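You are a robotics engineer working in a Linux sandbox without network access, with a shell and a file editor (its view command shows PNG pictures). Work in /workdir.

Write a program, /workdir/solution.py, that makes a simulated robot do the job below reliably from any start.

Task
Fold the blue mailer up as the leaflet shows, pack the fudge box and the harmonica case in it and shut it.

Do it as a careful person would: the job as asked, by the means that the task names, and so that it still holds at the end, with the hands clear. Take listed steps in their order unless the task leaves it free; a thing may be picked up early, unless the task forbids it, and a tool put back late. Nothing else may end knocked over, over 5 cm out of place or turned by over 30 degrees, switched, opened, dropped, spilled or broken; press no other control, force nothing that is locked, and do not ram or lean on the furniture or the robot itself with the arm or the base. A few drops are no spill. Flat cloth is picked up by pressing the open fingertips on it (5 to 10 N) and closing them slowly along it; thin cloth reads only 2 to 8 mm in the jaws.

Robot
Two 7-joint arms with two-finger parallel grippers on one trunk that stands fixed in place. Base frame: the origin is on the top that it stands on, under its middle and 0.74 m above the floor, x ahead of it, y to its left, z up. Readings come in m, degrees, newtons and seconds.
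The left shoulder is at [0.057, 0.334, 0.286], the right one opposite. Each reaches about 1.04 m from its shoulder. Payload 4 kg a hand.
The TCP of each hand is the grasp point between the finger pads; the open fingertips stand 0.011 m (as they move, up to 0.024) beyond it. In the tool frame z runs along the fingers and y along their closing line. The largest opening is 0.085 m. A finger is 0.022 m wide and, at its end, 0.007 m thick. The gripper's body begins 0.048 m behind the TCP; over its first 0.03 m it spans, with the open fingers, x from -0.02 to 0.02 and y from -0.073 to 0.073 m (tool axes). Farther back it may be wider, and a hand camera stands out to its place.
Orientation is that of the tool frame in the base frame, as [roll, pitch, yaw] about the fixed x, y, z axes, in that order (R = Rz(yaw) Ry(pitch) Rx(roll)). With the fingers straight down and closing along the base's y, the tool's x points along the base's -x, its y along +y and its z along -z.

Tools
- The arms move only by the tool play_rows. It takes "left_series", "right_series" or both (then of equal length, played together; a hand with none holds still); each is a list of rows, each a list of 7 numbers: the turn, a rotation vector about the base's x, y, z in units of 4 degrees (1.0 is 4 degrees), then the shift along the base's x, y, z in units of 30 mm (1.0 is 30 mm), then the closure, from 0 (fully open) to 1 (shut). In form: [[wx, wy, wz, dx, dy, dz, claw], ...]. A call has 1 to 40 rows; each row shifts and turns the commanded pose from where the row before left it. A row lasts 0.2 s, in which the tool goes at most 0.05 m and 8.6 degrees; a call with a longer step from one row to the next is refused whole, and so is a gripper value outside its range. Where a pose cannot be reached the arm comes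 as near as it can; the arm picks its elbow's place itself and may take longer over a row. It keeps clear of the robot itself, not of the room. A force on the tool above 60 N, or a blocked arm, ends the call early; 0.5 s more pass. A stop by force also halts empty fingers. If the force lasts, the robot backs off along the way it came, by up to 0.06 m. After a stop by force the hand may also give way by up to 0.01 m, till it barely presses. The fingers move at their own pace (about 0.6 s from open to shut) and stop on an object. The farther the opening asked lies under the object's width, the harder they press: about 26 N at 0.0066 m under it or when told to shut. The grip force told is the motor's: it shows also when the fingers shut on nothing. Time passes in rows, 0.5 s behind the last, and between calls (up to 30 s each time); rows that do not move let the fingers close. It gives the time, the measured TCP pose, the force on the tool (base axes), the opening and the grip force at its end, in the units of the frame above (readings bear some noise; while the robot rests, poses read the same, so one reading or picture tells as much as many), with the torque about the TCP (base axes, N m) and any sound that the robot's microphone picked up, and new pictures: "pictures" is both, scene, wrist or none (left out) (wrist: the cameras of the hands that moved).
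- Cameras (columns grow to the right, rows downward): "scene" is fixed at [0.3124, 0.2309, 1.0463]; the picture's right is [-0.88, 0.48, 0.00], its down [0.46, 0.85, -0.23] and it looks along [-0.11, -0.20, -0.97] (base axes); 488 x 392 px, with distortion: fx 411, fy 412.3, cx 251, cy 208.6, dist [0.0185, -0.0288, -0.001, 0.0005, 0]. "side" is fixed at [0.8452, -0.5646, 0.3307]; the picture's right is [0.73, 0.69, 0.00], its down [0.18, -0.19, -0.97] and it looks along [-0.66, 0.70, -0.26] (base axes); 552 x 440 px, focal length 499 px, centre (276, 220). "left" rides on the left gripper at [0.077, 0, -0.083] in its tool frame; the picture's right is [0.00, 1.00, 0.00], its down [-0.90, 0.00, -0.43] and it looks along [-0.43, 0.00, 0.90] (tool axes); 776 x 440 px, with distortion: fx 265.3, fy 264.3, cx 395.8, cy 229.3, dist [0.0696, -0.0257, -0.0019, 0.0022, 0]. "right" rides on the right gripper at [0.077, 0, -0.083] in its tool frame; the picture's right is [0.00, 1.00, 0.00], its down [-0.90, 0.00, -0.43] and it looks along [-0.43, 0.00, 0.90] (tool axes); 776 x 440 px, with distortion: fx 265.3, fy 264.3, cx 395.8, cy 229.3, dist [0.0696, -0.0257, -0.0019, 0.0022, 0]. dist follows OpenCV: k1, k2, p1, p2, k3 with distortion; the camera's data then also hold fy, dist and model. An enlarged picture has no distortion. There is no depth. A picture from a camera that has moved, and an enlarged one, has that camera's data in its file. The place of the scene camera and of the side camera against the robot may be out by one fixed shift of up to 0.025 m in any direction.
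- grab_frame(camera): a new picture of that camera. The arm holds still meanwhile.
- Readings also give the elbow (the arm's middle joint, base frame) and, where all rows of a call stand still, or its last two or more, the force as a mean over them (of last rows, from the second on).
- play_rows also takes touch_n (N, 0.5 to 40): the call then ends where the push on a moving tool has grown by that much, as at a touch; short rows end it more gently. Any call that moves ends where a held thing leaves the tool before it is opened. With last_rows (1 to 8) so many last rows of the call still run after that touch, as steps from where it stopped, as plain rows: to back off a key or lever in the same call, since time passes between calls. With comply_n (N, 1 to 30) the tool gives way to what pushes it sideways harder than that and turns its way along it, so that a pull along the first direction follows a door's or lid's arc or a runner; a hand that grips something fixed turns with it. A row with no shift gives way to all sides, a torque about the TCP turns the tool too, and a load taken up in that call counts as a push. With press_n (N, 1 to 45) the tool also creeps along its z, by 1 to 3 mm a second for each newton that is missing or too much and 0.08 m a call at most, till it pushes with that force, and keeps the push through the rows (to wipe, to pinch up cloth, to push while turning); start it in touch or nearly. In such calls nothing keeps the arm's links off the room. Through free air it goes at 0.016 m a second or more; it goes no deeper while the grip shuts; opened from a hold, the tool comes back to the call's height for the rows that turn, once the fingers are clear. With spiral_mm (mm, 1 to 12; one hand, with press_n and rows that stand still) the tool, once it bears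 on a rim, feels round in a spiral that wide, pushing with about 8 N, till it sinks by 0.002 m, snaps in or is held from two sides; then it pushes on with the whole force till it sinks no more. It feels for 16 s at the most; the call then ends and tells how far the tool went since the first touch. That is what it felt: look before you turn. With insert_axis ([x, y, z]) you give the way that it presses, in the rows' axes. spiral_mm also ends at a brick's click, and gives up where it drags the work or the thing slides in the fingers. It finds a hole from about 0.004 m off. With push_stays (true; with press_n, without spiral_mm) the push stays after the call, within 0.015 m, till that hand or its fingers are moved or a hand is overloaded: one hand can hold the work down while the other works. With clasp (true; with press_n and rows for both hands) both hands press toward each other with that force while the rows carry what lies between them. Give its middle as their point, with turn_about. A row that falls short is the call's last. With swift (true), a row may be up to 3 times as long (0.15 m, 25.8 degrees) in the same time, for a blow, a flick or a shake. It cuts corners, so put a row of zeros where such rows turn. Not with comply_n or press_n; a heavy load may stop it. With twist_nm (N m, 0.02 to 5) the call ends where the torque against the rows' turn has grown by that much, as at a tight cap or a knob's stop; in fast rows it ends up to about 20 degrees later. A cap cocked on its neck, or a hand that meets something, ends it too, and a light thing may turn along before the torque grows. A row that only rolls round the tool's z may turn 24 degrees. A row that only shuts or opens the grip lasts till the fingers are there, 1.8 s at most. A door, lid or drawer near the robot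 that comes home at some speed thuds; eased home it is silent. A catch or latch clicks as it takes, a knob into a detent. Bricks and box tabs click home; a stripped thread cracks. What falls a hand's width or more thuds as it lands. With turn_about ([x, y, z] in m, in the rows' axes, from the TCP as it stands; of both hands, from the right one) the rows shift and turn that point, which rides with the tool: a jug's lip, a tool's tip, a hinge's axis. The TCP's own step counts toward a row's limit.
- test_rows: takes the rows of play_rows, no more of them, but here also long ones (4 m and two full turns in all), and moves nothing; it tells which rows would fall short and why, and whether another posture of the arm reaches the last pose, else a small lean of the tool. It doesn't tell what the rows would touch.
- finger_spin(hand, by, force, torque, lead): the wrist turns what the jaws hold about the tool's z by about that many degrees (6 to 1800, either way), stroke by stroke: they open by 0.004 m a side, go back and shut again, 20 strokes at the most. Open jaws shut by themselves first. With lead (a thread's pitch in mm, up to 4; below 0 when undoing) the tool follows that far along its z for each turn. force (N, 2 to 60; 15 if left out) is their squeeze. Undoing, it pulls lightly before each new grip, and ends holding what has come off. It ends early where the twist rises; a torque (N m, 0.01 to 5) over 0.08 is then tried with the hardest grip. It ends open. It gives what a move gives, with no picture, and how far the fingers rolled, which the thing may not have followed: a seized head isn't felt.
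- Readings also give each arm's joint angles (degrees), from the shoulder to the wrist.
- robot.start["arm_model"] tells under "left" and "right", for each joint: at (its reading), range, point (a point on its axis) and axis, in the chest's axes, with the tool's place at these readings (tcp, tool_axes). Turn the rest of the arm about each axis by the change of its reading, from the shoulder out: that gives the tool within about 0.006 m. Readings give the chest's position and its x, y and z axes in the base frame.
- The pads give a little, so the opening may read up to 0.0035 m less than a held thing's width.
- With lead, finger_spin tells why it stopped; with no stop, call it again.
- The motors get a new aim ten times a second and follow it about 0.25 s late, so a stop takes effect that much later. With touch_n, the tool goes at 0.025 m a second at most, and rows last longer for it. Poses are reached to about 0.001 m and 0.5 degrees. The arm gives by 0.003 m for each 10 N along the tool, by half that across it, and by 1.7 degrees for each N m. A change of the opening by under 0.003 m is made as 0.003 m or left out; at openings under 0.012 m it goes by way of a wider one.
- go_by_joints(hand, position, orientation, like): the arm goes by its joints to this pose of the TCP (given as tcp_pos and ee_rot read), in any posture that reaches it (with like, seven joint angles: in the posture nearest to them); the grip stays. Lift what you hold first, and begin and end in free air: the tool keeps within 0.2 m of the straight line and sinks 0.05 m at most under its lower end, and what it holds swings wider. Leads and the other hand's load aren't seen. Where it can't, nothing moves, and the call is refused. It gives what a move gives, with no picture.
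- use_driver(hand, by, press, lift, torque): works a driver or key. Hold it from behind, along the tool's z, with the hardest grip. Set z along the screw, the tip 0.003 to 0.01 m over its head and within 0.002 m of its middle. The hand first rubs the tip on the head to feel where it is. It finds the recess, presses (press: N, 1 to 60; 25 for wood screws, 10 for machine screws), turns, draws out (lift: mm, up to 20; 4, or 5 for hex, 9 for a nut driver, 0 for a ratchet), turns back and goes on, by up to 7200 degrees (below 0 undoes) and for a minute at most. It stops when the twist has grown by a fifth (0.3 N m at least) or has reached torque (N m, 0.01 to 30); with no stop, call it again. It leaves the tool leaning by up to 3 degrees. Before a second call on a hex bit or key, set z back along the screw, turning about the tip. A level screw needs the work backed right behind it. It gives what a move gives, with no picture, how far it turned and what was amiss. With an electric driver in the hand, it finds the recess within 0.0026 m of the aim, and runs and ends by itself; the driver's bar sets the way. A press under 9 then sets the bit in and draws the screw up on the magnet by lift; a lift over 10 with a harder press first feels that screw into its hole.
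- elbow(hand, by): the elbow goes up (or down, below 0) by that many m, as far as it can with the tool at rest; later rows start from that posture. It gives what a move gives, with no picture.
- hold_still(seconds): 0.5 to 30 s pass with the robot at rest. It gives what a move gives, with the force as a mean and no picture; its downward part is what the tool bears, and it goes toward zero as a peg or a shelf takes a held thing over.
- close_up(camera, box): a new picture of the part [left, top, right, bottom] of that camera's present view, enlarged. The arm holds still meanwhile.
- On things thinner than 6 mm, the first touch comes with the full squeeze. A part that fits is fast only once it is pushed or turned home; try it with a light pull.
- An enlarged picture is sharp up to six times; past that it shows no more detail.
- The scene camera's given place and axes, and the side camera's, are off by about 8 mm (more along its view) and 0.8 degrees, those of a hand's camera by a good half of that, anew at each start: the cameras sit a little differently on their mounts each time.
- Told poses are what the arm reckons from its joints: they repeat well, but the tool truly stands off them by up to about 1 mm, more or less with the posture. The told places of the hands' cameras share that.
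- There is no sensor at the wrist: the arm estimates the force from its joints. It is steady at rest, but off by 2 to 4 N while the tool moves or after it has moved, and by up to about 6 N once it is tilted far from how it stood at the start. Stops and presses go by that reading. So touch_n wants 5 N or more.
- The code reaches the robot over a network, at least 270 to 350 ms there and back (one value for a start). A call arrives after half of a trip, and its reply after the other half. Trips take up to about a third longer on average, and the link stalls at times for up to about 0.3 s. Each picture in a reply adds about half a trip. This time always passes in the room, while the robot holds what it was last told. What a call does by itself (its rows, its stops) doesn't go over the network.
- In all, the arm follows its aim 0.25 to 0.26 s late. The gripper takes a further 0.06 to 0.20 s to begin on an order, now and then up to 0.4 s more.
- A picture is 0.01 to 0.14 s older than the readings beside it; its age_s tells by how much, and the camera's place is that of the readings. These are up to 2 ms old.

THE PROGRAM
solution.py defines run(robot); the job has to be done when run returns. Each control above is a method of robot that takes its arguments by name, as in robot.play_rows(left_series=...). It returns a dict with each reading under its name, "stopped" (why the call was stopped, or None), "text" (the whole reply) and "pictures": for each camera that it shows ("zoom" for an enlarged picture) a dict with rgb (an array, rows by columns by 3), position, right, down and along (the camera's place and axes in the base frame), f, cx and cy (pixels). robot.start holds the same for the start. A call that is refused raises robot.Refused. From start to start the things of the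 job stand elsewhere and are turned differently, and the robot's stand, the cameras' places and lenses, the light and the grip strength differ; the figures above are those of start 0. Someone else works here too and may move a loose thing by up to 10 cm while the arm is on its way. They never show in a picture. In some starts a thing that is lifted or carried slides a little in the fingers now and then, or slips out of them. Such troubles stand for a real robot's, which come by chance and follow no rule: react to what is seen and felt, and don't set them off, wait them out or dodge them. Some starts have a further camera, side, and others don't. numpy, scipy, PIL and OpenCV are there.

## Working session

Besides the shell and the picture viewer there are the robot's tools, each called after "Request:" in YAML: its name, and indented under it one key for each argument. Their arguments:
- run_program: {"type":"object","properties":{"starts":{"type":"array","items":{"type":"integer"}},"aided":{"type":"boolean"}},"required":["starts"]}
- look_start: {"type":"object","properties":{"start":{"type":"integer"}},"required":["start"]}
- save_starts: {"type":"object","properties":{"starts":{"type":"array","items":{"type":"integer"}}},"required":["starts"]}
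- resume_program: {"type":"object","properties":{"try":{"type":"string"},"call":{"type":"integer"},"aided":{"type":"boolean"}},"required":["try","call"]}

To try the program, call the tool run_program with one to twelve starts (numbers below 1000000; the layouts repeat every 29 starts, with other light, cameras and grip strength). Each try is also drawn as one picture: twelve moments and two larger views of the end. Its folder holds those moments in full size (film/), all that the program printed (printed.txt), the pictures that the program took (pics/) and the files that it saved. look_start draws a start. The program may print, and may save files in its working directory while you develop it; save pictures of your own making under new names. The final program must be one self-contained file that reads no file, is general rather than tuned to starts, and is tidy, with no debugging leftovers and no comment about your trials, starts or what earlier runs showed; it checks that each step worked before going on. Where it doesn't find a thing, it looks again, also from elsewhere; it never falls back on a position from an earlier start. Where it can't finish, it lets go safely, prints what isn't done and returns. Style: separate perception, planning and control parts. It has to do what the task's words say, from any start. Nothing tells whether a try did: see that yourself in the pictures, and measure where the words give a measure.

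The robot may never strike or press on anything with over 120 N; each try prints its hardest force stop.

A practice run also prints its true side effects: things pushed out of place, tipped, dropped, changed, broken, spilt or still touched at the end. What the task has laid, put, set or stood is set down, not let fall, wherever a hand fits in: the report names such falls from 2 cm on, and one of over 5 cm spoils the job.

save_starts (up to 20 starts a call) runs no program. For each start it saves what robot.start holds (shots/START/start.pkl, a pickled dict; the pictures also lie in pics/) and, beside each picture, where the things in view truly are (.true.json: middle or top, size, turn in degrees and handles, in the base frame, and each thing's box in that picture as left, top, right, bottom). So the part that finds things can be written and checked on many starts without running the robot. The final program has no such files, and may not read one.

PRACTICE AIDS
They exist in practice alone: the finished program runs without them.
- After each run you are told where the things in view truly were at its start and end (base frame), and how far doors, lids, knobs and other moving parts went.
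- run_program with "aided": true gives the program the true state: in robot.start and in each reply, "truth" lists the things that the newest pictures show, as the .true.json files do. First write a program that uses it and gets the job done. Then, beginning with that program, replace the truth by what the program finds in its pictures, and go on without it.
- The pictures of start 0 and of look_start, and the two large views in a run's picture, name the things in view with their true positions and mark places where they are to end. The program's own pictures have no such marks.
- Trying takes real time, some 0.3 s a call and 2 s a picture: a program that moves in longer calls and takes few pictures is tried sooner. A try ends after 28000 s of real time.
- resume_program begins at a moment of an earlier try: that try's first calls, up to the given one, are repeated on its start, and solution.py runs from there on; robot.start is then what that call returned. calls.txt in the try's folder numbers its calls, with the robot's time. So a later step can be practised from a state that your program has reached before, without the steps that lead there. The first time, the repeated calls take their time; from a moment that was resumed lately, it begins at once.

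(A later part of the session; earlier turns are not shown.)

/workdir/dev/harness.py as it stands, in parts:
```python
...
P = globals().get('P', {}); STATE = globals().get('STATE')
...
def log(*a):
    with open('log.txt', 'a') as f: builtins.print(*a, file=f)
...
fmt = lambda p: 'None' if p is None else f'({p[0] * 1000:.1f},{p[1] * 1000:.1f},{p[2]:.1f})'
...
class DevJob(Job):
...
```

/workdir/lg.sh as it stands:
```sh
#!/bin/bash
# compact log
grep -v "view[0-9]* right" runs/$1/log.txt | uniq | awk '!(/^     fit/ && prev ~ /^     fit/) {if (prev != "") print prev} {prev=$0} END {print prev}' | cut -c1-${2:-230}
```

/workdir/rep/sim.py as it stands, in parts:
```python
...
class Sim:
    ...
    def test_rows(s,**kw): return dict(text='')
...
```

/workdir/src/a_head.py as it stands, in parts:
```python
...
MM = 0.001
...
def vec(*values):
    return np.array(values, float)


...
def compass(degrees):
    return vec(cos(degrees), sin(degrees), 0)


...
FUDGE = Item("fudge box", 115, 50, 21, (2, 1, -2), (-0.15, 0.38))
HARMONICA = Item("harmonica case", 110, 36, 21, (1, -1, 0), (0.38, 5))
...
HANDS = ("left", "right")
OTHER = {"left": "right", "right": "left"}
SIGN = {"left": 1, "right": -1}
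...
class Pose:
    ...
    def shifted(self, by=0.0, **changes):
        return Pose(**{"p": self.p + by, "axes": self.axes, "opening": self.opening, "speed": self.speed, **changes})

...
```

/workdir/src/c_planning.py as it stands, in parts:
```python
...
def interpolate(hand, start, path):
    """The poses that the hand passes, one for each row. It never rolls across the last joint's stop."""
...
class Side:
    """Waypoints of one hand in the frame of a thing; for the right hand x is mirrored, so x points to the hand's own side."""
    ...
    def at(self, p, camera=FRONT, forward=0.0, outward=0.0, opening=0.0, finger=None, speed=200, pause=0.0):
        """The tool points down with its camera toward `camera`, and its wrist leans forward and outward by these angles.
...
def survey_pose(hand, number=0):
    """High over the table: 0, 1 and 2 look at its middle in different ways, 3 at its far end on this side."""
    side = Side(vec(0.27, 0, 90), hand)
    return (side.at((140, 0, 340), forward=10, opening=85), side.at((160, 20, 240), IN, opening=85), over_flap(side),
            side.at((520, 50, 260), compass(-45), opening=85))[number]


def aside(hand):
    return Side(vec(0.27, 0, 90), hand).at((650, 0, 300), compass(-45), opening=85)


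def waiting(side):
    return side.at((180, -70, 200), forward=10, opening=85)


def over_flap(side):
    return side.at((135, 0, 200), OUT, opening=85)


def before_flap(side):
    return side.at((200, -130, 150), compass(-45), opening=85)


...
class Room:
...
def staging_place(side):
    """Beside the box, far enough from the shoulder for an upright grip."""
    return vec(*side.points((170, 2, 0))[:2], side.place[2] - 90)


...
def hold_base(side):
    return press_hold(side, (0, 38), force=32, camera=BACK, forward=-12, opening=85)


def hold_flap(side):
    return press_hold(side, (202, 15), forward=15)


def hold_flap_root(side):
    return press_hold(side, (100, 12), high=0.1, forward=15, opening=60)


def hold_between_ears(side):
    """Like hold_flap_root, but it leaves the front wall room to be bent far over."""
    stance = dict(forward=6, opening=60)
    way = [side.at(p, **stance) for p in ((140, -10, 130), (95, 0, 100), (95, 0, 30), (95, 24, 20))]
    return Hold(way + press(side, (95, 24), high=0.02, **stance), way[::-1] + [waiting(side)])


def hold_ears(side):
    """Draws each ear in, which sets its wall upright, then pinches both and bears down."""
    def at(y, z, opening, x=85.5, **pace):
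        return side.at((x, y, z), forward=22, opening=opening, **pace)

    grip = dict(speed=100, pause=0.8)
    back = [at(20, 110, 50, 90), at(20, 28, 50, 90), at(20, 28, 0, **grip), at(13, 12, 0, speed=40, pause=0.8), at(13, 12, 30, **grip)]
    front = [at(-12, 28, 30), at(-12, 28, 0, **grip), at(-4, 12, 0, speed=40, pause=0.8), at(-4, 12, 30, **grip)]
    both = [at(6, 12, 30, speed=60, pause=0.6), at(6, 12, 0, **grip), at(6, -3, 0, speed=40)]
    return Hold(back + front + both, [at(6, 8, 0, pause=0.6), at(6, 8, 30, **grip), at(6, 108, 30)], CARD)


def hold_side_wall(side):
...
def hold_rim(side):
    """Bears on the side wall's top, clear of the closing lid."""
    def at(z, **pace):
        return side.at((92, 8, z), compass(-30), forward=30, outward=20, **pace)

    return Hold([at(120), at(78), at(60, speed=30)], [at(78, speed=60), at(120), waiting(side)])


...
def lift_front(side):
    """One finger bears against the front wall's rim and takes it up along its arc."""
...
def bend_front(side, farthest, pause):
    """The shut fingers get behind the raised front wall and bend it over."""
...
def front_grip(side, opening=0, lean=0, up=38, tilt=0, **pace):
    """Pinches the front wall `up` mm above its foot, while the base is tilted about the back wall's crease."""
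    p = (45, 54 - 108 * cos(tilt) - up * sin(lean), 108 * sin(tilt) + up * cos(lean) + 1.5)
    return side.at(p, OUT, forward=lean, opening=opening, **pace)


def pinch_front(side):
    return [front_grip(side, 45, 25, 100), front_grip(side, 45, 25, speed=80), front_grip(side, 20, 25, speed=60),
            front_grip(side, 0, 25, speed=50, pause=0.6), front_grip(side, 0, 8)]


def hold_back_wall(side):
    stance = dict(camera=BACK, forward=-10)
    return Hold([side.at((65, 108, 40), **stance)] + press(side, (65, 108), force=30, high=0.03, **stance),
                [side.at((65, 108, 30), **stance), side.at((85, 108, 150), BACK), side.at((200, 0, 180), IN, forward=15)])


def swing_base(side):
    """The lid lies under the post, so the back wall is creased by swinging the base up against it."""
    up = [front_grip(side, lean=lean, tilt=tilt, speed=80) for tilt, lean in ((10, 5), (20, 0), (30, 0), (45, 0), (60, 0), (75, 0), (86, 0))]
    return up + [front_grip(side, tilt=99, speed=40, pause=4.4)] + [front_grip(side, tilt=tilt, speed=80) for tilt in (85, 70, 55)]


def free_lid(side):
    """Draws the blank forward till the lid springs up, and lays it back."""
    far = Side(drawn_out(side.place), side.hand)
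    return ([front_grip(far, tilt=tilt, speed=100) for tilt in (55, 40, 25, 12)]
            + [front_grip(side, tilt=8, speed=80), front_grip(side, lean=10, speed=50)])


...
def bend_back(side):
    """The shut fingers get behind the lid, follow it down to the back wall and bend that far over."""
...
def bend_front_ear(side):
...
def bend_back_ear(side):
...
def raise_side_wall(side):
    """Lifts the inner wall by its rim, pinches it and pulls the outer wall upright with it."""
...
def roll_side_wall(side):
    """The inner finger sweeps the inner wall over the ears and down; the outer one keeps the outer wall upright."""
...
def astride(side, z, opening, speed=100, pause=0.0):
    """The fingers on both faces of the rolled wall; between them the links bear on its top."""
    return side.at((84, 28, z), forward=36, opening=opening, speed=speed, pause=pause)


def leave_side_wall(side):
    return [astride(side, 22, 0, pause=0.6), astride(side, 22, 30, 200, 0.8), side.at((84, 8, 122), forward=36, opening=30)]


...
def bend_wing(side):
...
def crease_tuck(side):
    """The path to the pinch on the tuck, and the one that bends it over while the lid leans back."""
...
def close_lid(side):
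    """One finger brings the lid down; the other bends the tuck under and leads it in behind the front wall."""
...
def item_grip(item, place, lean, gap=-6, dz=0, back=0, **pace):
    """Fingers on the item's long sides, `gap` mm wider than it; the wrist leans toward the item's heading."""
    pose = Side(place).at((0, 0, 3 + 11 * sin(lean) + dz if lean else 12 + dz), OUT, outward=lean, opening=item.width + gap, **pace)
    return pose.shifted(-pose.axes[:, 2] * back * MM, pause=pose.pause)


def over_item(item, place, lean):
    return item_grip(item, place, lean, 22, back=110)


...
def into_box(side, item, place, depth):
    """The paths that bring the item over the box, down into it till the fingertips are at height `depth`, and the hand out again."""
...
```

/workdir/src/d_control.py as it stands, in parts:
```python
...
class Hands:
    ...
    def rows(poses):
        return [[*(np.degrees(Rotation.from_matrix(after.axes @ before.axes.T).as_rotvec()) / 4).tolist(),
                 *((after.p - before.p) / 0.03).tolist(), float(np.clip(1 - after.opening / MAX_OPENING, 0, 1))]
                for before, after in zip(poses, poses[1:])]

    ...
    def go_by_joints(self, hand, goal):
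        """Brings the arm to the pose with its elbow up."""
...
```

```bash
cd /workdir; ./lg.sh 061_start92 220 | tail -32; echo; ./lg.sh 061_start101 220 | tail -70
```

```text
     fit (210.9,-19.5,113.7) share 0.97 err(-0.1,-0.5,-0.3)
     fudge (255.2,-306.2,29.0) err(-1.8,0.8,0.0) v3:0.50(254.8,-307.6,29.0) v4:0.52(255.2,-306.2,29.0) v5:0.03 v6:0.48(255.7,-307.1,29.0)
     harmo (288.7,264.7,4.0) err(0.7,-3.3,0.0) v3:0.38(287.6,265.6,4.0) v4:0.38(287.8,263.6,4.0) v5:0.43(288.7,264.7,4.0) v6:0.03
     edge 0.37318265073429285 mounts {'left': [4.0, 0.2, -3.5, -3.7, -6.6, 3.8, 0.2], 'right': [-4.6, 2.1, -10.8, -9.5, -9.1, 4.1, 0.2]} q [[26, -3, -14, 120, -1, 62, 50], [28, -3, -13, 121, -1, 62, 50]]
   #14 test_rows: every row is in reach
  #15 t=66 R l[-1,0,0]w85.2 r[0,0,0]w57.2 M=211,-19,2/114/0 
     harmo (288.4,266.7,4.0) err(0.4,-1.3,0.0) v7:0.43(288.4,266.7,4.0)
   #17 MOVED harmonica case [0.288, 0.268, 0.011]/4 -> [0.279, 0.303, 0.011]/-3/0
  #17 t=68 R l[-1,0,0]w85.2 r[-1,0,0]w57.2 M=211,-19,2/114/0 
   #18 MOVED harmonica case [0.279, 0.303, 0.011]/-3 -> [0.266, 0.354, 0.011]/-8/0
  #18 t=70 R l[-1,0,0]w85.2 r[0,0,0]w57.2 M=211,-19,2/114/0 
  #19 t=72 R l[-1,0,0]w85.2 r[0,0,0]w30.0 M=211,-19,2/114/0 
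PRINT Trouble in laying the blank ready: the harmonica case is not between the fingers
   #21 play_rows: left hand out of reach, approached as far as the arm can: row 8 (row 8: the arm would meet the other arm; short by 0.029 m and 3.0 degrees)
PRINT Trouble in withdrawing the left hand: out of reach
   #22 play_rows: right hand out of reach, approached as far as the arm can: row 5 (row 5: the arm would meet the other arm; short by 0.016 m and 0.0 degrees)
  #22 t=79 R l[-2,2,2]w85.2 r[0,0,0]w55.2 M=211,-19,2/114/0 
PRINT Trouble in withdrawing the right hand: out of reach
   #23 play_rows: left hand out of reach, approached as far as the arm can: row 1 (row 1: the arm would meet the other arm; short by 0.036 m and 3.0 degrees)
PRINT Trouble in laying the blank ready: out of reach
   #25 play_rows: left hand out of reach, approached as far as the arm can: row 1 (row 1: the arm would meet the other arm; short by 0.015 m and 1.0 degrees)
PRINT Trouble in withdrawing the left hand: out of reach
   #26 play_rows: right hand out of reach, approached as far as the arm can: row 5 (row 5: the arm would meet the other arm; short by 0.015 m and 0.0 degrees)
  #26 t=85 R l[-1,1,1]w85.2 r[0,0,-1]w84.8 M=211,-19,2/114/0 
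PRINT Trouble in withdrawing the right hand: out of reach
   #27 play_rows: left hand out of reach, approached as far as the arm can: row 1 (row 1: the arm would meet the other arm; short by 0.031 m and 3.0 degrees)
PRINT Trouble in laying the blank ready: out of reach
   #29 play_rows: left hand out of reach, approached as far as the arm can: row 1 (row 1: the arm would meet the other arm; short by 0.013 m and 1.0 degrees)
PRINT Trouble in withdrawing the left hand: out of reach
  #30 t=94 R l[0,1,-1]w85.2 r[0,0,0]w85.2 M=211,-19,2/114/0 
PRINT Not done: laying the blank ready, lifting the front wall, creasing the back wall, standing the back wall up, standing the front wall up, turning in the left ears, turning in the right ears, rolling in the left side
== end #31 t=97 M=211,-19,2/114/0  {'fudge box': [0.257, -0.307, 0.011], 'harmonica case': [0.266, 0.354, 0.011]}

== 0 laying the blank ready #0 t=0
  #4 view1 left M=260,-41,2/75/0 
  #7 view3 left M=260,-41,2/75/0 
  #10 view5 left M=260,-41,2/75/0 
     fit (260.1,-40.3,75.3) share 0.96 err(0.1,0.7,0.3)
     fudge (269.5,-341.9,117.0) err(1.5,0.1,0.0) v3:0.27(269.1,-343.2,117.0) v4:0.42(269.5,-341.9,117.0) v5:0.09 v6:0.38(270.2,-343.0,117.0)
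     harmo (226.5,325.3,114.0) err(-2.5,0.3,1.0) v3:0.49(226.5,325.3,114.0) v4:0.47(226.5,325.3,114.0) v5:0.46(226.5,325.3,114.0) v6:0.03
     edge 0.37446411377643357 mounts {'left': [4.7, -2.3, -5.1, -5.5, 0.8, -8.0, 0.8], 'right': [2.0, 4.6, 1.9, -0.6, 3.0, -7.7, 0.7]} q [[20, -3, -20, 120, -1, 62, 50], [29, -3, -12, 120, -1, 62, 49]]
  #12 t=58 LR l[0,0,0]w0.0 r[3,1,-1]w85.3 M=260,-41,2/75/0 
  #13 t=60 L l[-2,3,10]w0.0 r[3,1,-1]w85.3 M=260,-41,2/75/0 
   #14 MOVED blue mailer [0.26, -0.041, 0.002]/75 -> [0.286, 0.009, 0.002]/78/0
  #14 t=65 L l[1,-1,-3]w84.8 r[3,1,-1]w85.3 M=286,9,2/78/0 
  #16 view7 left M=286,9,2/78/0 
     fit (285.3,9.8,78.3) share 0.99 err(-0.7,0.8,0.3)
  #18 t=74 LR l[0,0,-3]w0.0 r[0,2,-1]w0.0 M=286,9,2/78/0 
  #19 t=75 LR l[-2,1,14]w0.0 r[1,0,13]w0.0 M=286,9,2/78/0 
  #20 t=79 LR l[-1,-1,-2]w85.3 r[3,0,-3]w85.3 M=287,9,2/89/0 
  #22 view9 left M=287,9,2/89/0 
     fit (286.6,9.8,88.9) share 0.99 err(-0.4,0.8,-0.1)
  #25 view11 left M=287,9,2/89/0 
  #28 view13 left M=287,9,2/89/0 
  #31 view15 left M=287,9,2/89/0 
     fit (286.5,9.7,88.9) share 0.97 err(-0.5,0.7,-0.1)
  #34 t=107 R l[0,0,-1]w85.3 r[-1,-4,23]w85.6 M=287,9,2/89/0 
  #35 view17 left M=287,9,2/89/0 
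     fit (287.1,8.8,88.9) share 0.91 err(0.1,-0.2,-0.1)
== 1 lifting the front wall #35 t=107
  #37 t=125 L l[1,-2,-4]w0.0 r[-2,-3,25]w85.6 M=286,10,2/89/0 FW=65
  #39 view18 left M=286,10,2/89/0 
     bare the front wall: blue 0.00 seen 0.97
== 2 creasing the back wall #39 t=127
  #40 t=134 L l[0,0,2]w2.7 r[-2,-3,25]w85.6 M=286,10,2/89/0 FW=81
  #41 t=135 R l[1,0,4]w2.7 r[0,1,-4]w85.3 M=287,10,2/89/0 
   #42 MOVED blue mailer [0.287, 0.01, 0.002]/89 -> [0.27, 0.012, 0.002]/90/0
  #42 t=136 LR l[2,-1,2]w2.7 r[2,2,-2]w0.0 M=270,12,2/90/0 
  #43 t=138 R l[2,1,2]w2.7 r[2,-3,28]w0.0 M=269,12,2/90/0 
   #44 MOVED blue mailer [0.269, 0.012, 0.002]/90 -> [0.227, 0.013, 0.054]/91/75
   #45 MOVED blue mailer [0.227, 0.013, 0.054]/91 -> [0.255, 0.013, 0.038]/91/41
  #45 t=149 L l[2,3,1]w4.3 r[0,-2,29]w0.0 M=255,13,38/91/41 BW=41 FW=63
   #46 MOVED blue mailer [0.255, 0.013, 0.038]/91 -> [0.238, 0.012, 0.036]/90/39
  #46 t=154 R l[-1,-2,0]w3.2 r[1,3,0]w0.0 M=238,12,36/90/39 FW=53
   #47 MOVED blue mailer [0.238, 0.012, 0.036]/90 -> [0.279, 0.01, 0.002]/90/0
  #47 t=158 L l[8,2,39]w2.7 r[1,2,0]w0.0 M=279,10,2/90/0 BW=27 FW=81
  #48 t=163 R l[8,2,37]w2.7 r[0,0,32]w0.0 M=278,10,2/90/0 
  #49 t=166 L l[-2,0,0]w50.0 r[1,-3,31]w0.0 M=269,9,2/93/0 FW=54
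  #51 view19 left M=269,9,2/93/0 
     fit (269.1,9.7,93.1) share 0.90 err(0.1,0.7,0.1)
     bare the lid: blue 0.00 seen 1.00
== 3 standing the back wall up #51 t=168
   #52 play_rows: left hand out of reach, approached as far as the arm can: row 17 (row 17: the arm would meet the robot's body; short by 0.012 m and 0.0 degrees)
  #52 t=173 L l[-2,0,0]w0.0 r[2,-3,31]w0.0 M=269,9,2/93/0 
PRINT Trouble in standing the back wall up: out of reach
  #55 t=184 R l[-1,-1,-1]w85.3 r[2,-2,-2]w24.8 M=269,9,2/93/0 
  #58 view20 left M=269,9,2/93/0 
     fit (268.5,9.5,93.0) share 0.42 err(-0.5,0.5,-0.0)
   #60 play_rows: stopped in row 13 (right hand): the force on the tool passed its limit at 67 N (the readings are from after the stop); the commanded pose is now the measured one
  #60 t=197 R l[-1,0,-1]w85.3 r[1,2,3]w0.0 M=269,9,2/93/0 
PRINT Trouble in standing the back wall up: stopped in row 13 (right hand): the force on the tool passed its limit at 67 N (the readings are from after the stop)
  #63 t=204 R l[0,0,0]w85.3 r[2,1,-1]w24.8 M=269,9,2/93/0 
  #66 view22 left M=269,9,2/93/0 
     fit (268.8,9.5,93.0) share 0.42 err(-0.2,0.5,0.0)
  #68 t=216 R l[0,0,0]w85.3 r[-1,2,27]w0.0 M=269,9,2/93/0 
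   #69 play_rows: left hand out of reach, approached as far as the arm can: row 17 (row 17: the arm would meet the robot's body; short by 0.021 m and 0.0 degrees)
  #69 t=221 L l[1,0,0]w0.0 r[-1,2,28]w0.0 M=269,9,2/93/0 
PRINT Trouble in standing the back wall up: out of reach
  #72 t=236 R l[-2,1,-1]w84.8 r[2,2,-2]w24.8 M=269,9,2/93/0 
PRINT Not done: standing the back wall up, standing the front wall up, turning in the left ears, turning in the right ears, rolling in the left side wall, rolling in the right side wall, turning in the left lid wing, tur
== end #73 t=238 M=269,9,2/93/0  {'fudge box': [0.268, -0.342, 0.011], 'harmonica case': [0.229, 0.325, 0.011]}
```

```bash
cd /workdir; ls runs/061_start101; grep -n "#5[2-9]\|#6[0-9]" runs/061_start101/log.txt | cut -c1-420 | head -40; sed -n 52,70p runs/061_start101/calls.txt | cut -c1-250
```

```text
calls.txt
film
film.png
log.txt
pics
printed.txt
solution.py
states.txt
view001.pkl
view002.pkl
view003.pkl
view004.pkl
view005.pkl
view006.pkl
view007.pkl
view008.pkl
view009.pkl
view010.pkl
view011.pkl
view012.pkl
view013.pkl
view014.pkl
view015.pkl
view016.pkl
view017.pkl
view018.pkl
view019.pkl
view020.pkl
view021.pkl
view022.pkl
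view023.pkl
62:   #52 play_rows: left hand out of reach, approached as far as the arm can: row 17 (row 17: the arm would meet the robot's body; short by 0.012 m and 0.0 degrees)
63:  #52 t=173 L l[-2,0,0]w0.0 r[2,-3,31]w0.0 M=269,9,2/93/0 
65:  #55 t=184 R l[-1,-1,-1]w85.3 r[2,-2,-2]w24.8 M=269,9,2/93/0 
66:  #58 view20 left M=269,9,2/93/0 
67:  #59 view21 right M=269,9,2/93/0 
69:   #60 play_rows: stopped in row 13 (right hand): the force on the tool passed its limit at 67 N (the readings are from after the stop); the commanded pose is now the measured one
70:  #60 t=197 R l[-1,0,-1]w85.3 r[1,2,3]w0.0 M=269,9,2/93/0 
72:  #63 t=204 R l[0,0,0]w85.3 r[2,1,-1]w24.8 M=269,9,2/93/0 
73:  #66 view22 left M=269,9,2/93/0 
74:  #67 view23 right M=269,9,2/93/0 
76:  #68 t=216 R l[0,0,0]w85.3 r[-1,2,27]w0.0 M=269,9,2/93/0 
77:   #69 play_rows: left hand out of reach, approached as far as the arm can: row 17 (row 17: the arm would meet the robot's body; short by 0.021 m and 0.0 degrees)
78:  #69 t=221 L l[1,0,0]w0.0 r[-1,2,28]w0.0 M=269,9,2/93/0 
52 172.7 s play_rows
53 175.7 s play_rows
54 178.5 s play_rows
55 183.8 s play_rows
56 185.5 s play_rows
57 186.5 s play_rows
58 186.8 s grab_frame
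59 187.4 s grab_frame
60 196.8 s play_rows
61 198.8 s play_rows
62 199.8 s play_rows
63 204.2 s play_rows
64 205.8 s play_rows
65 206.8 s play_rows
66 207.1 s grab_frame
67 207.7 s grab_frame
68 216.4 s play_rows
69 220.8 s play_rows
70 223.6 s play_rows
```

```bash
cd /workdir; cat dev/harness.py; cat build.sh exp.sh lg.sh; ls dev rep old
```

```text
# ---- development harness
import builtins, pickle, time as _time
P = globals().get('P', {}); STATE = globals().get('STATE')
np.set_printoptions(precision=3, suppress=True, linewidth=200)
def log(*a):
    with open('log.txt', 'a') as f: builtins.print(*a, file=f)
def print(*a): log('PRINT', *a)
ab = lambda n: ''.join(w[0] for w in n.split()).upper() if ' ' in n else n
class Tap:
    """Wraps the robot: counts calls, keeps the truth and the odd texts."""
    def __init__(s, robot): s.r = robot; s.start = robot.start; s.Refused = robot.Refused; s.truth = {}; s.fresh = set(); s.n = 0; s.prev = {}; s.t = 0; s.note('start', robot.start)
    def note(s, name, r):
        t = r.get('truth'); s.t = r.get('time', s.t)
        if t:
            t = t['things'] if isinstance(t, dict) else t
            s.fresh = {x['name'].replace('blue mailer ', '') for x in t}
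            for x in t:
                o = s.truth.get(x['name'].replace('blue mailer ', ''))
                if o and x['name'] in ('blue mailer', 'fudge box', 'harmonica case') and not getattr(s.job, 'carried', None) and np.linalg.norm(np.subtract(x['centre'], o['centre'])) > 0.012:
                    log(f"   #{s.n} MOVED {x['name']} {o['centre']}/{o['yaw']:.0f} -> {x['centre']}/{x['yaw']:.0f}/{x.get('tilt')}")
                s.truth[x['name'].replace('blue mailer ', '')] = x
        ex = [l for l in r.get('text', '').split('\n') if l and not l.startswith(('time:', 'left_', 'right_', 'chest ', 'left joints', 'right joints', 'stops so far', 'truth'))]
        if ex and name in ('play_rows', 'go_by_joints', 'test_rows') and not (len(ex) == 1 and 'left the tool' in ex[0] and not getattr(s.job, 'carried', None)): log(f'   #{s.n} {name}:', ' / '.join(ex)[:P.get('txt', 260)])
    def __getattr__(s, name):
        def call(**kw):
            r = getattr(s.r, name)(**kw); s.n += 1; s.note(name, r); return r
        return call
    def pose(s, name):
        m = s.truth.get(name); return None if m is None else vec(m['centre'][0], m['centre'][1], m['yaw'])
    def state(s, all=False):
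        m = s.truth.get('blue mailer')
        if not m: return ''
        A = {ab(n): s.truth[n]['now'] for n in sorted(s.fresh) if 'now' in s.truth[n]}
        ch = {k: v for k, v in A.items() if abs(v - s.prev.get(k, 0)) > 2.4 or (all and abs(v) > 1.4)}; s.prev.update(ch)
        return f"M={','.join(str(round(x * 1000)) for x in m['centre'])}/{m['yaw']:.0f}/{m.get('tilt')} " + ' '.join(f'{k}={v:.0f}' for k, v in ch.items())
fmt = lambda p: 'None' if p is None else f'({p[0] * 1000:.1f},{p[1] * 1000:.1f},{p[2]:.1f})'
def err(tap, name, p, period=360):
    t = tap.pose(name)
    if t is None or p is None or name not in tap.fresh: return ''
    d = p - t; d[2] = (d[2] + period / 2) % period - period / 2; return ' err' + fmt(d)
_fit, _find, _stray, _search_top, _inside = fit_place, find_item, stray_blue, match_item, share_inside
class DevJob(Job):
    def __init__(s, robot):
        s.sim = type(robot).__name__ == 'Sim'; s.tap = tap = Tap(robot); tap.job = s; s.shots = []; s.k = 0; s.tag = ''
        if 'left_tcp_pos' not in tap.start: tap.start = tap.hold_still(seconds=0.5)
        Job.__init__(s, tap); G = globals(); view, move = s.eyes.view, s.hands.move
        def logged_move(left=(), right=(), **kw):
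            try: return move(left, right, **kw)
            finally:
                H = s.hands; who = ('L' if left else '') + ('R' if right else '')
                if s.sim or P.get('moves', 1) and (min([p.p[2] for p in list(left) + list(right)]) < 0.15):
                    log(f"  #{tap.n} t={tap.t:.0f} {who}", ' '.join(h[0] + str(np.round(H.force(h)).astype(int).tolist()).replace(' ', '') + f'w{H.opening(h):.1f}' for h in HANDS), tap.state() if s.sim or P.get('live') else '')
                if s.sim:
                    r = robot; T = {k: v for k, v in r.touch.items() if P.get('pads') or 'pad' not in k}
                    if T or r.warn: log('        ', ' '.join(f'{k}={v:.0f}' for k, v in T.items()), '| !', ' '.join(f'{k}={v:.0f}' for k, v in r.warn.items()))
                    r.reset_log()
        s.hands.move = logged_move
        if s.sim:
            class V:
                def blue_share(v, p): return 0
            s.eyes.view = lambda cam: V()
            G.update(search_near=lambda *a: tap.pose('blue mailer'), fit_place=lambda *a: (tap.pose('blue mailer') + P.get('bias', 0), 1), search_blank=lambda v: tap.pose('blue mailer'), table_edge=lambda v: robot.edge,
                     find_item=lambda v, item, *a: tap.pose(item.name), stray_blue=lambda *a: 0, share_inside=lambda *a: 1, box_edges=lambda *a: None)
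            return
        def saved_view(cam):
            v = view(cam); s.k += 1; v.k = s.k
            pic = dict(v.picture); pic['rgb'] = cv2.imencode('.png', np.asarray(pic['rgb']))[1].tobytes()
            pickle.dump(dict(cam=cam, pic=pic, mount=v.mount.copy(), mask=np.packbits(np.isnan(v.rgb[..., 0])), truth=dict(tap.truth), place=s.place, tag=s.tag,
                             poses={h: vars(s.hands.measured(h)) for h in HANDS}), open(f'view{s.k:03d}.pkl', 'wb'))
            log(f'  #{tap.n} view{s.k} {cam}', tap.state()); return v
        s.eyes.view = saved_view
        def fit(sights, place, *a):
            p, share = _fit(sights, place, *a); log(f'     fit {fmt(p)} share {share:.2f}' + err(tap, 'blue mailer', p))
            if P.get('true_box') and s.tag[:4] in ('turn', 'pack', 'shut', 'push') and 'ears' not in s.tag: return tap.pose('blue mailer'), 1
            return p, share
        def top(view, item, *a):
            p, c = _search_top(view, item, *a)
            s.cands.append(f'v{view.k}:{c:.2f}' + (fmt(p) if c > 0.1 else ''))
            return p, c
        def find(views, item, *a):
            s.cands = []; p = _find(views, item, *a); log(f'     {item.name[:5]} {fmt(p)}' + err(tap, item.name, p, 180), *s.cands); return p
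        def stray(view, place):
            x = _stray(view, place); log(f'     stray {x:.3f}'); return 0 if P.get('lenient') else x
        def inside(view, item, place):
            x = _inside(view, item, place); log(f'     inside {item.name[:5]} {x:.2f}'); return x
        G.update(share_inside=inside, fit_place=fit, find_item=find, stray_blue=stray, match_item=top)
    def require_bare(s, view, points, what):
        if not s.sim:
            x = view.blue_share(points); log(f'     bare {what}: blue {x:.2f} seen {np.isfinite(view.colours(points)[..., 0]).mean():.2f}')
            if not P.get('lenient'): Job.require_bare(s, view, points, what)
    def take_stock(s):
        try: Job.take_stock(s)
        finally: log('     edge', s.edge, 'mounts', {h: (s.eyes.mounts[h] * ([1000] * 6 + [1])).round(1).tolist() for h in HANDS}, 'q', [np.round(s.hands.reply[h + '_joint angles']).astype(int).tolist() for h in HANDS])
    def dump(s):
        pose = lambda p: (p.p.tolist(), p.axes.tolist(), float(p.opening), float(p.speed), float(p.pause))
        return dict(t=s.tap.t, n=s.tap.n, place=None if s.place is None else s.place.tolist(), edge=s.edge, items={i.name: p.tolist() for i, p in s.items.items()}, mounts={c: m.tolist() for c, m in s.eyes.mounts.items()},
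                    aim={h: pose(p) for h, p in s.hands.aim.items()}, holds={h: (getattr(f, '__name__', None), [pose(p) for p in path]) for h, (f, path) in s.holds.items()}, prev=s.tap.prev)
    def restore(s, d):
        pose = lambda a: Pose(np.array(a[0]), np.array(a[1]), *a[2:])
        s.place = None if d['place'] is None else np.array(d['place']); s.edge = d['edge']; s.items = {i: np.array(d['items'][i.name]) for i in ITEMS if i.name in d['items']}
        for c, m in d['mounts'].items(): s.eyes.mounts[c][:len(m)] = m
        s.hands.aim = {h: pose(a) for h, a in d['aim'].items()}; s.holds = {h: (globals().get(f), [pose(a) for a in path]) for h, (f, path) in d['holds'].items()}; s.tap.prev = d['prev']; s.tap.n = d['n']
    def steps(s):
        steps = Job.steps(s); a, b = P.get('from', 0), P.get('to', 99); s.names = [n for n, _ in steps]
        return steps[a:b + 1]
    def attempt(s, name, step):
        k = s.names.index(name); s.tag = name; log(f'== {k} {name} #{s.tap.n} t={s.tap.t:.0f}')
        if not s.sim:
            with open('states.txt', 'a') as f: builtins.print({k: s.dump()}, file=f)
        ok = Job.attempt(s, name, step, P.get('tries', 4))
        if s.sim: s.shots.append((name, s.tap.r.draw(*P.get('view', (50, 30, .7))))); s.saver(k + 1)
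        return ok
def run(robot):
    job = DevJob(robot)
    if STATE: job.restore(STATE)
    try: job.run()
    except Exception:
        import traceback; log(traceback.format_exc())
    log('== end', f'#{job.tap.n} t={job.tap.t:.0f}', job.tap.state(True), {i.name: (job.tap.truth.get(i.name) or {}).get('centre') for i in ITEMS})
#!/bin/bash
# build.sh "P-dict" [RUNFOLDER STEP]: builds solution.py with the harness; prints the call to resume from
cd /workdir; cat src/[a-e]*.py > solution.py
echo "P = ${1:-dict()}" >> solution.py
if [ -n "$2" ]; then python3 - $2 $3 <<'G'
import sys
from numpy import *
import numpy as np
S={}
for l in open(f'runs/{sys.argv[1]}/states.txt'): S.update(eval(l))
k=int(sys.argv[2]); open('solution.py','a').write(f"P['from'] = {k}\nSTATE = {S[k]!r}\n")
L=[l.split() for l in open(f'runs/{sys.argv[1]}/calls.txt')]
print('n',S[k]['n'],'t',S[k]['t'],[l for l in L if abs(float(l[1])-S[k]['t'])<1.5])
G
fi
cat dev/harness.py >> solution.py
python3 -m py_compile solution.py && date
#!/bin/bash
# exp.sh FILE: builds solution.py with the harness and FILE's run()
cd /workdir; ./build.sh "${2:-dict()}" $3 $4; cat $1 >> solution.py; python3 -m py_compile solution.py
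#!/bin/bash
# compact log
grep -v "view[0-9]* right" runs/$1/log.txt | uniq | awk '!(/^     fit/ && prev ~ /^     fit/) {if (prev != "") print prev} {prev=$0} END {print prev}' | cut -c1-${2:-230}
dev:
boxres.py
cal.py
cal2.py
cal3.py
col.py
devlib.py
e1.py
e10.py
e11.py
e2.py
e3.py
e4.py
e5.py
e6.py
e7.py
e8.py
e9.py
ears.py
harness.py
lib0.py
mkseat.sh
plan.py
pt.py
reg.py
retry.py
retry2.py
retry3.py
rollA.py
s1.py
s2.py
s2_v1.py
seat.py
t1.py
t2.py
tmp.py
vis0.py
vw.py
x.py
x1.py
x2.py

old:
devlib_v1.py
devlib_v2.py
src_052
src_055b
src_v1
src_v2

rep:
go.py
go2.py
k1.pkl
k2.pkl
k3.pkl
k4.pkl
k5.pkl
k5i.pkl
k6.pkl
k7.pkl
kin.py
sim.py
st
```

```bash
cd /workdir; cp -r src old/src_061; cat > dev/margins.py <<'G'

def run(robot):
    job = DevJob(robot); H = job.hands
    for hand in sorted(HANDS, key=lambda hand: SIGN[hand] * H.aim[hand].p[1]):
        H.go_by_joints(hand, survey_pose(hand))
    def cases(place):
        L, R = Side(place, 'left'), Side(place, 'right'); S = dict(left=L, right=R)
        c = []
        c.append(('front', 'left', [before_flap(L)] + lift_front(L) + bend_front(L, 130, 0) + [before_flap(L)] + pinch_front(L), hold_base(R).take[-1]))
        c.append(('swing', 'left', [front_grip(L, lean=8)] + swing_base(L), hold_back_wall(R).take[-1]))
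        c.append(('holdback', 'right', [hold_base(R).take[-1]] + hold_back_wall(R).take, front_grip(L, lean=8)))
        c.append(('leaveback', 'right', hold_back_wall(R).take + hold_back_wall(R).leave, front_grip(L, tilt=55)))
        c.append(('free', 'left', free_lid(L), hold_back_wall(R).leave[-1]))
        c.append(('holdflap', 'right', hold_back_wall(R).leave[-1:] + hold_flap(R).take, front_grip(L, lean=10)))
        c.append(('back', 'left', [over_flap(L)] + bend_back(L) + [over_flap(L)], hold_flap(R).take[-1]))
        c.append(('front2', 'left', [over_flap(L), L.at((120, -140, 150), forward=20)] + bend_front(L, 149, 0) + [over_flap(L)], hold_between_ears(R).take[-1]))
        for h in HANDS:
            s, o = S[h], S[OTHER[h]]
            c.append(('ears' + h, h, [over_flap(s), waiting(s)] + bend_front_ear(s) + bend_back_ear(s) + [over_flap(s)], (hold_between_ears if h == 'left' else hold_flap_root)(o).take[-1]))
        c.append(('hold_ears', 'right', [over_flap(R)] + hold_ears(R).take, hold_flap_root(L).take[-1]))
        for h in HANDS:
            s, o = S[h], S[OTHER[h]]; other = hold_ears(R).take[-1] if h == 'left' else astride(L, 8, 0)
            a, b = raise_side_wall(s)
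            c.append(('raise' + h, h, [over_flap(s)] + a + b, other)); c.append(('roll' + h, h, b[-1:] + roll_side_wall(s) + [astride(s, 0, 0)] + leave_side_wall(s), other))
            c.append(('wing' + h, h, [waiting(s)] + bend_wing(s) + [over_flap(s)], hold_side_wall(o).take[-1]))
        a, b = crease_tuck(R); c.append(('tuck', 'right', [waiting(R)] + a + b, hold_side_wall(L).take[-1]))
        c.append(('lid', 'right', [waiting(R)] + close_lid(R), hold_rim(L).take[-1]))
        for h, item in (('right', FUDGE), ('left', HARMONICA)):
            s = S[h]; st = staging_place(s); st = st if h == 'right' else st
            c.append(('pack' + h, h, [waiting(s), over_item(item, st, 0), item_grip(item, st, 0)] + sum(into_box(s, item, st, 24), []) + [s.at((x, y, 230), opening=85, forward=-8) for x, y in ((0, -10), (35, -40), (-35, -40))], aside(OTHER[h])))
        return c
    offs = P.get('offs') or [(0, 0, 0), (0, 0, 4), (0, 0, -4), (-12, 0, 0), (12, 0, 0), (0, 12, 0), (0, -12, 0), (-10, -10, 5), (-10, 10, -5), (-20, 0, 0), (-35, 0, 0)]
    for dx, dy, dyaw in offs:
        place = vec(0.27 + dx * MM, 0.01 + dy * MM, 90 + dyaw); log('== place', fmt(place))
        for name, hand, path, other in cases(place):
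            if P.get('only') and name not in P['only']: continue
            o = OTHER[hand]
            lead = interpolate(hand, H.aim[hand], [path[0].shifted(speed=1.0)]); lead = [lead[k] for k in np.unique(np.linspace(0, len(lead) - 1, 3).round().astype(int))]
            poses = lead + path[1:]
            if len(poses) > 39: poses = [poses[k] for k in np.unique(np.linspace(0, len(poses) - 1, 39).round().astype(int))]
            lo = interpolate(o, H.aim[o], [other.shifted(speed=1.0)]); lo = [lo[k] for k in np.linspace(0, len(lo) - 1, 3).round().astype(int)]
            lo += lo[-1:] * (len(poses) - len(lo))
            try: t = robot.test_rows(**{hand + '_series': H.rows([H.aim[hand]] + poses), o + '_series': H.rows([H.aim[o]] + lo)})['text']
            except robot.Refused as e: t = 'short by REFUSED ' + str(e)
            if 'short by' in t: log('  ', name, len(lead), t.replace('\n', ' ')[:330])
G
./exp.sh dev/margins.py "dict()"
```

```text
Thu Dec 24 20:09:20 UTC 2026
```

Request:
run_program:
  starts: [0]
  aided: true

```text
start 0: the program ran to its end; ended at 102 s after 233 calls; force stops 0; side effects: none; picture: runs/062_start0/film.png
truly, at the start (base frame, m): blue mailer middle [0.236, 0.01, 0.002], turned 57.0 degrees; fudge box middle [0.219, -0.31, 0.011], turned -24.0 degrees; blue mailer inside top [0.232, 0.012, 0.003], turned 57.0 degrees; harmonica case middle [0.257, 0.391, 0.011], turned -53.0 degrees; blue mailer front wall middle [0.308, -0.037, 0.002], turned to 0.0 degrees (shut 90.0, open 0.0); blue mailer left front ear middle [0.248, -0.128, 0.002], turned to -0.0 degrees (shut 90.0, open 0.0); blue mailer right front ear middle [0.366, 0.054, 0.002], turned to -0.0 degrees (shut 90.0, open 0.0); blue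 mailer right inner wall middle [0.341, 0.171, 0.002], turned to 0.0 degrees (shut 90.0, open 0.0); blue mailer left outer wall middle [0.17, -0.092, 0.002], turned to -0.0 degrees (shut 90.0, open 0.0); blue mailer left wall top middle [0.15, -0.122, 0.002], turned to 0.0 degrees (shut 90.0, open 0.0); blue mailer right wall top middle [0.321, 0.141, 0.002], turned to 0.0 degrees (shut 90.0, open 0.0); blue mailer left inner wall middle [0.131, -0.151, 0.002], turned to 0.0 degrees (shut 90.0, open 0.0); blue mailer right outer wall middle [0.302, 0.111, 0.002], turned to -0.0 degrees (shut 90.0, open 0.0); blue mailer back wall middle [0.163, 0.057, 0.002], turned to -0.0 degrees (shut 90.0, open 0.0); blue mailer left back ear middle [0.105, -0.035, 0.002], turned to 0.0 degrees (shut 90.0, open 0.0); blue mailer right back ear middle [0.224, 0.147, 0.002], turned to 0.0 degrees (shut 90.0, open 0.0)
truly, at the end (base frame, m): blue mailer middle [0.236, 0.01, 0.002], turned 57.0 degrees; fudge box middle [0.219, -0.31, 0.011], turned -24.0 degrees; blue mailer inside top [0.232, 0.012, 0.003], turned 57.0 degrees; harmonica case middle [0.257, 0.391, 0.011], turned -53.0 degrees; blue mailer left front ear middle [0.248, -0.128, 0.002], turned to -0.0 degrees (shut 90.0, open 0.0); blue mailer right outer wall middle [0.302, 0.111, 0.002], turned to -0.0 degrees (shut 90.0, open 0.0); blue mailer right back ear middle [0.224, 0.147, 0.002], turned to 0.0 degrees (shut 90.0, open 0.0); blue mailer right wall top middle [0.321, 0.141, 0.002], turned to 0.0 degrees (shut 90.0, open 0.0); blue mailer right inner wall middle [0.341, 0.171, 0.002], turned to 0.0 degrees (shut 90.0, open 0.0); blue mailer front wall middle [0.308, -0.037, 0.002], turned to 0.0 degrees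 (shut 90.0, open 0.0); blue mailer left outer wall middle [0.17, -0.092, 0.002], turned to -0.0 degrees (shut 90.0, open 0.0); blue mailer left wall top middle [0.15, -0.122, 0.002], turned to 0.0 degrees (shut 90.0, open 0.0); blue mailer right front ear middle [0.366, 0.054, 0.002], turned to -0.0 degrees (shut 90.0, open 0.0); blue mailer right lid wing middle [0.147, 0.188, 0.002], turned to 0.0 degrees (shut 90.0, open 0.0); blue mailer back wall middle [0.163, 0.057, 0.002], turned to -0.0 degrees (shut 90.0, open 0.0); blue mailer left inner wall middle [0.131, -0.151, 0.002], turned to 0.0 degrees (shut 90.0, open 0.0)
truly, parts that move: blue mailer front wall turns from 90 (shut) to 0 (open) degrees: 0 at the start, 0 to 0 on the way, 0 at the end; blue mailer left front ear turns from 90 (shut) to 0 (open) degrees: -0 at the start, -0 to -0 on the way, -0 at the end; blue mailer right front ear turns from 90 (shut) to 0 (open) degrees: -0 at the start, -0 to -0 on the way, -0 at the end; blue mailer right inner wall turns from 90 (shut) to 0 (open) degrees: 0 at the start, 0 to 0 on the way, 0 at the end; blue mailer left outer wall turns from 90 (shut) to 0 (open) degrees: -0 at the start, -0 to -0 on the way, -0 at the end; blue mailer left wall top turns from 90 (shut) to 0 (open) degrees: 0 at the start, 0 to 0 on the way, 0 at the end; blue mailer right wall top turns from 90 (shut) to 0 (open) degrees: 0 at the start, 0 to 0 on the way, 0 at the end; blue mailer left inner wall turns from 90 (shut) to 0 (open) degrees: 0 at the start, 0 to 0 on the way, 0 at the end
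```

```bash
cd /workdir; cut -c1-300 runs/062_start0/log.txt
```

```text
== place (270.0,10.0,90.0)
== place (270.0,10.0,94.0)
   back 3 left hand would fall short: row 7 (row 7: the arm would meet the robot's body; short by 0.066 m and 0.0 degrees; another posture of the arm reaches the last pose)
== place (270.0,10.0,86.0)
== place (258.0,10.0,90.0)
   back 3 left hand would fall short: row 7 (row 7: the arm would meet the robot's body; short by 0.028 m and 0.0 degrees; another posture of the arm reaches the last pose)
== place (282.0,10.0,90.0)
== place (270.0,22.0,90.0)
== place (270.0,-2.0,90.0)
   back 3 left hand would fall short: row 7 (row 7: the arm would meet the robot's body; short by 0.028 m and 0.0 degrees; another posture of the arm reaches the last pose)
== place (260.0,0.0,95.0)
   back 3 left hand would fall short: row 6, 7 (row 6: the arm would meet the robot's body; short by 0.011 m and 0.0 degrees; another posture of the arm reaches the last pose)
== place (260.0,20.0,85.0)
   earsright 3 right hand would fall short: row 23 (row 23: joint 4 at its end (1 is at the shoulder); short by 0.005 m and 0.0 degrees; another posture of the arm reaches the last pose)
== place (250.0,10.0,90.0)
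   back 3 left hand would fall short: row 7 (row 7: the arm would meet the robot's body; short by 0.06 m and 0.0 degrees; another posture of the arm reaches the last pose)
   earsleft 3 left hand would fall short: row 14, 18, 19 (row 14: joint 4 at its end (1 is at the shoulder); short by 0.008 m and 12.0 degrees; another posture of the arm reaches the last pose)
== place (235.0,10.0,90.0)
   back 3 left hand would fall short: row 6, 7 (row 6: the arm would meet the robot's body; short by 0.009 m and 0.0 degrees; another posture of the arm reaches the last pose)
   earsleft 3 left hand would fall short: row 13, 14, 15, 16, 17, 18, 19 (row 13: joint 4 at its end (1 is at the shoulder); short by 0.006 m and 8.0 degrees; another posture of the arm reaches the last pose)
```

```bash
cd /workdir; cat > dev/m2.py <<'G'

def run(robot):
    job = DevJob(robot); H = job.hands
    for hand in sorted(HANDS, key=lambda hand: SIGN[hand] * H.aim[hand].p[1]):
        H.go_by_joints(hand, survey_pose(hand))
    S = Side(vec(0.27, 0, 90))
    for cam in (-45, -20, -70):
      for fw, ow in ((0, 0), (0, 5), (6, 0), (6, 5), (12, 0)):
        out = []
        for xb in (30, 18, 5, -17):
            res = []
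            for ys in (np.arange(90, 19, -3), np.arange(81, 150, 3)):
                at = lambda x, z: S.at((x, 270 - xb, z), compass(cam), fw, ow)
                poses = [S.at((80, 100, 300), compass(cam)), at(ys[0], 190)] + [at(x, 108) for x in ys]
                t = robot.test_rows(left_series=H.rows([H.aim['left']] + poses))['text']
                m = re.search(r'short: row (\d+)', t)
                res.append('-' if not m else f"{ys[max(int(m.group(1)) - 3, 0)]}{'b' if 'body' in t else 'j'}")
            out.append(f'x{xb}: ' + '..'.join(res))
        log(cam, fw, ow, ' | '.join(out))
G
./exp.sh dev/m2.py "dict()"; grep -h -A12 "^== 3" runs/061_start9[469]/log.txt | cut -c1-200 | grep -v "view.*right"
```

```text
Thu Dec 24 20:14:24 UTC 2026
== 3 standing the back wall up #51 t=170
  #54 t=196 L l[-2,0,0]w0.0 r[-1,-2,32]w0.0 M=269,12,2/90/0 BW=82 LBE=-5
  #56 view20 left M=269,12,2/90/0 RBE=-5
     fit (268.8,11.4,90.1) share 0.96 err(-0.2,-0.6,0.1)
     bare the back wall: blue 0.00 seen 1.00
== 4 standing the front wall up #56 t=198
  #57 t=201 R l[0,-1,0]w85.0 r[0,0,-1]w85.0 M=269,12,2/90/0 
  #58 t=205 R l[0,-1,0]w85.0 r[0,-2,25]w62.0 M=269,12,2/90/0 
  #60 t=221 L l[-1,-1,-1]w0.0 r[-1,-3,25]w61.6 M=268,12,2/90/0 FW=84 LFE=-10 RFE=-10
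  #62 view21 left M=268,12,2/90/0 
     fit (268.6,11.7,90.4) share 1.00 err(0.6,-0.3,0.4)
     bare the front wall: blue 0.00 seen 1.00
== 5 turning in the left ears #62 t=224
--
== 3 standing the back wall up #59 t=196
  #62 t=222 L l[-1,0,0]w0.0 r[-4,-3,32]w0.0 M=270,12,2/90/0 BW=83 LBE=-7
  #64 view21 left M=270,12,2/90/0 RBE=-7
     fit (269.9,11.8,90.2) share 1.00 err(-0.1,-0.2,0.2)
     bare the back wall: blue 0.00 seen 1.00
== 4 standing the front wall up #64 t=224
  #65 t=226 R l[1,-1,1]w85.2 r[-4,0,1]w85.2 M=270,12,2/90/0 
  #66 t=231 R l[1,-1,1]w85.2 r[-4,-3,26]w62.7 M=270,12,2/90/0 
  #68 t=247 L l[1,0,-1]w0.0 r[-4,-3,26]w62.7 M=269,12,2/90/0 FW=84 LFE=-10 RFE=-10
  #70 view22 left M=269,12,2/90/0 
     fit (269.6,12.0,90.4) share 1.00 err(0.6,0.0,0.4)
     bare the front wall: blue 0.00 seen 1.00
== 5 turning in the left ears #70 t=250
--
== 3 standing the back wall up #45 t=160
  #48 t=185 L l[0,1,-1]w0.0 r[-3,0,29]w0.0 M=273,10,2/90/0 BW=83 LBE=-8
  #50 view18 left M=273,10,2/90/0 RBE=-8
     fit (273.2,11.4,90.3) share 1.00 err(0.2,1.4,0.3)
     bare the back wall: blue 0.00 seen 1.00
== 4 standing the front wall up #50 t=188
  #51 t=191 R l[0,2,-1]w85.3 r[-1,0,-1]w84.8 M=273,10,2/90/0 
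  #52 t=195 R l[0,2,-1]w85.3 r[-6,-3,26]w62.8 M=273,10,2/90/0 
  #54 t=211 L l[1,1,-2]w0.0 r[-5,-1,26]w62.0 M=273,10,2/90/0 FW=82 LFE=-7 RFE=-7
  #56 view19 left M=273,10,2/90/0 
     fit (273.3,11.7,90.3) share 1.00 err(0.3,1.7,0.3)
     bare the front wall: blue 0.00 seen 1.00
== 5 turning in the left ears #56 t=214
```

Request:
run_program:
  starts: [0]

```text
start 0: the program ran to its end; ended at 63 s after 122 calls; force stops 0; side effects: none; picture: runs/063_start0/film.png
truly, at the start (base frame, m): blue mailer middle [0.236, 0.01, 0.002], turned 57.0 degrees; fudge box middle [0.219, -0.31, 0.011], turned -24.0 degrees; blue mailer inside top [0.232, 0.012, 0.003], turned 57.0 degrees; harmonica case middle [0.257, 0.391, 0.011], turned -53.0 degrees; blue mailer front wall middle [0.308, -0.037, 0.002], turned to 0.0 degrees (shut 90.0, open 0.0); blue mailer left front ear middle [0.248, -0.128, 0.002], turned to -0.0 degrees (shut 90.0, open 0.0); blue mailer right front ear middle [0.366, 0.054, 0.002], turned to -0.0 degrees (shut 90.0, open 0.0); blue mailer right inner wall middle [0.341, 0.171, 0.002], turned to 0.0 degrees (shut 90.0, open 0.0); blue mailer left outer wall middle [0.17, -0.092, 0.002], turned to -0.0 degrees (shut 90.0, open 0.0); blue mailer left wall top middle [0.15, -0.122, 0.002], turned to 0.0 degrees (shut 90.0, open 0.0); blue mailer right wall top middle [0.321, 0.141, 0.002], turned to 0.0 degrees (shut 90.0, open 0.0); blue mailer left inner wall middle [0.131, -0.151, 0.002], turned to 0.0 degrees (shut 90.0, open 0.0); blue mailer right outer wall middle [0.302, 0.111, 0.002], turned to -0.0 degrees (shut 90.0, open 0.0); blue mailer back wall middle [0.163, 0.057, 0.002], turned to -0.0 degrees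 (shut 90.0, open 0.0); blue mailer left back ear middle [0.105, -0.035, 0.002], turned to 0.0 degrees (shut 90.0, open 0.0); blue mailer right back ear middle [0.224, 0.147, 0.002], turned to 0.0 degrees (shut 90.0, open 0.0)
truly, at the end (base frame, m): blue mailer middle [0.236, 0.01, 0.002], turned 57.0 degrees; fudge box middle [0.219, -0.31, 0.011], turned -24.0 degrees; blue mailer inside top [0.232, 0.012, 0.003], turned 57.0 degrees; harmonica case middle [0.257, 0.391, 0.011], turned -53.0 degrees; blue mailer left front ear middle [0.248, -0.128, 0.002], turned to -0.0 degrees (shut 90.0, open 0.0); blue mailer right outer wall middle [0.302, 0.111, 0.002], turned to -0.0 degrees (shut 90.0, open 0.0); blue mailer right wall top middle [0.321, 0.141, 0.002], turned to 0.0 degrees (shut 90.0, open 0.0); blue mailer right back ear middle [0.224, 0.147, 0.002], turned to 0.0 degrees (shut 90.0, open 0.0); blue mailer right inner wall middle [0.341, 0.171, 0.002], turned to 0.0 degrees (shut 90.0, open 0.0); blue mailer front wall middle [0.308, -0.037, 0.002], turned to 0.0 degrees (shut 90.0, open 0.0); blue mailer left outer wall middle [0.17, -0.092, 0.002], turned to -0.0 degrees (shut 90.0, open 0.0); blue mailer left wall top middle [0.15, -0.122, 0.002], turned to 0.0 degrees (shut 90.0, open 0.0); blue mailer right front ear middle [0.366, 0.054, 0.002], turned to -0.0 degrees (shut 90.0, open 0.0); blue mailer right lid wing middle [0.147, 0.188, 0.002], turned to 0.0 degrees (shut 90.0, open 0.0); blue mailer back wall middle [0.163, 0.057, 0.002], turned to -0.0 degrees (shut 90.0, open 0.0); blue mailer left inner wall middle [0.131, -0.151, 0.002], turned to 0.0 degrees (shut 90.0, open 0.0)
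truly, parts that move: blue mailer front wall turns from 90 (shut) to 0 (open) degrees: 0 at the start, 0 to 0 on the way, 0 at the end; blue mailer left front ear turns from 90 (shut) to 0 (open) degrees: -0 at the start, -0 to -0 on the way, -0 at the end; blue mailer right front ear turns from 90 (shut) to 0 (open) degrees: -0 at the start, -0 to -0 on the way, -0 at the end; blue mailer right inner wall turns from 90 (shut) to 0 (open) degrees: 0 at the start, 0 to 0 on the way, 0 at the end; blue mailer left outer wall turns from 90 (shut) to 0 (open) degrees: -0 at the start, -0 to -0 on the way, -0 at the end; blue mailer left wall top turns from 90 (shut) to 0 (open) degrees: 0 at the start, 0 to 0 on the way, 0 at the end; blue mailer right wall top turns from 90 (shut) to 0 (open) degrees: 0 at the start, 0 to 0 on the way, 0 at the end; blue mailer left inner wall turns from 90 (shut) to 0 (open) degrees: 0 at the start, 0 to 0 on the way, 0 at the end
```

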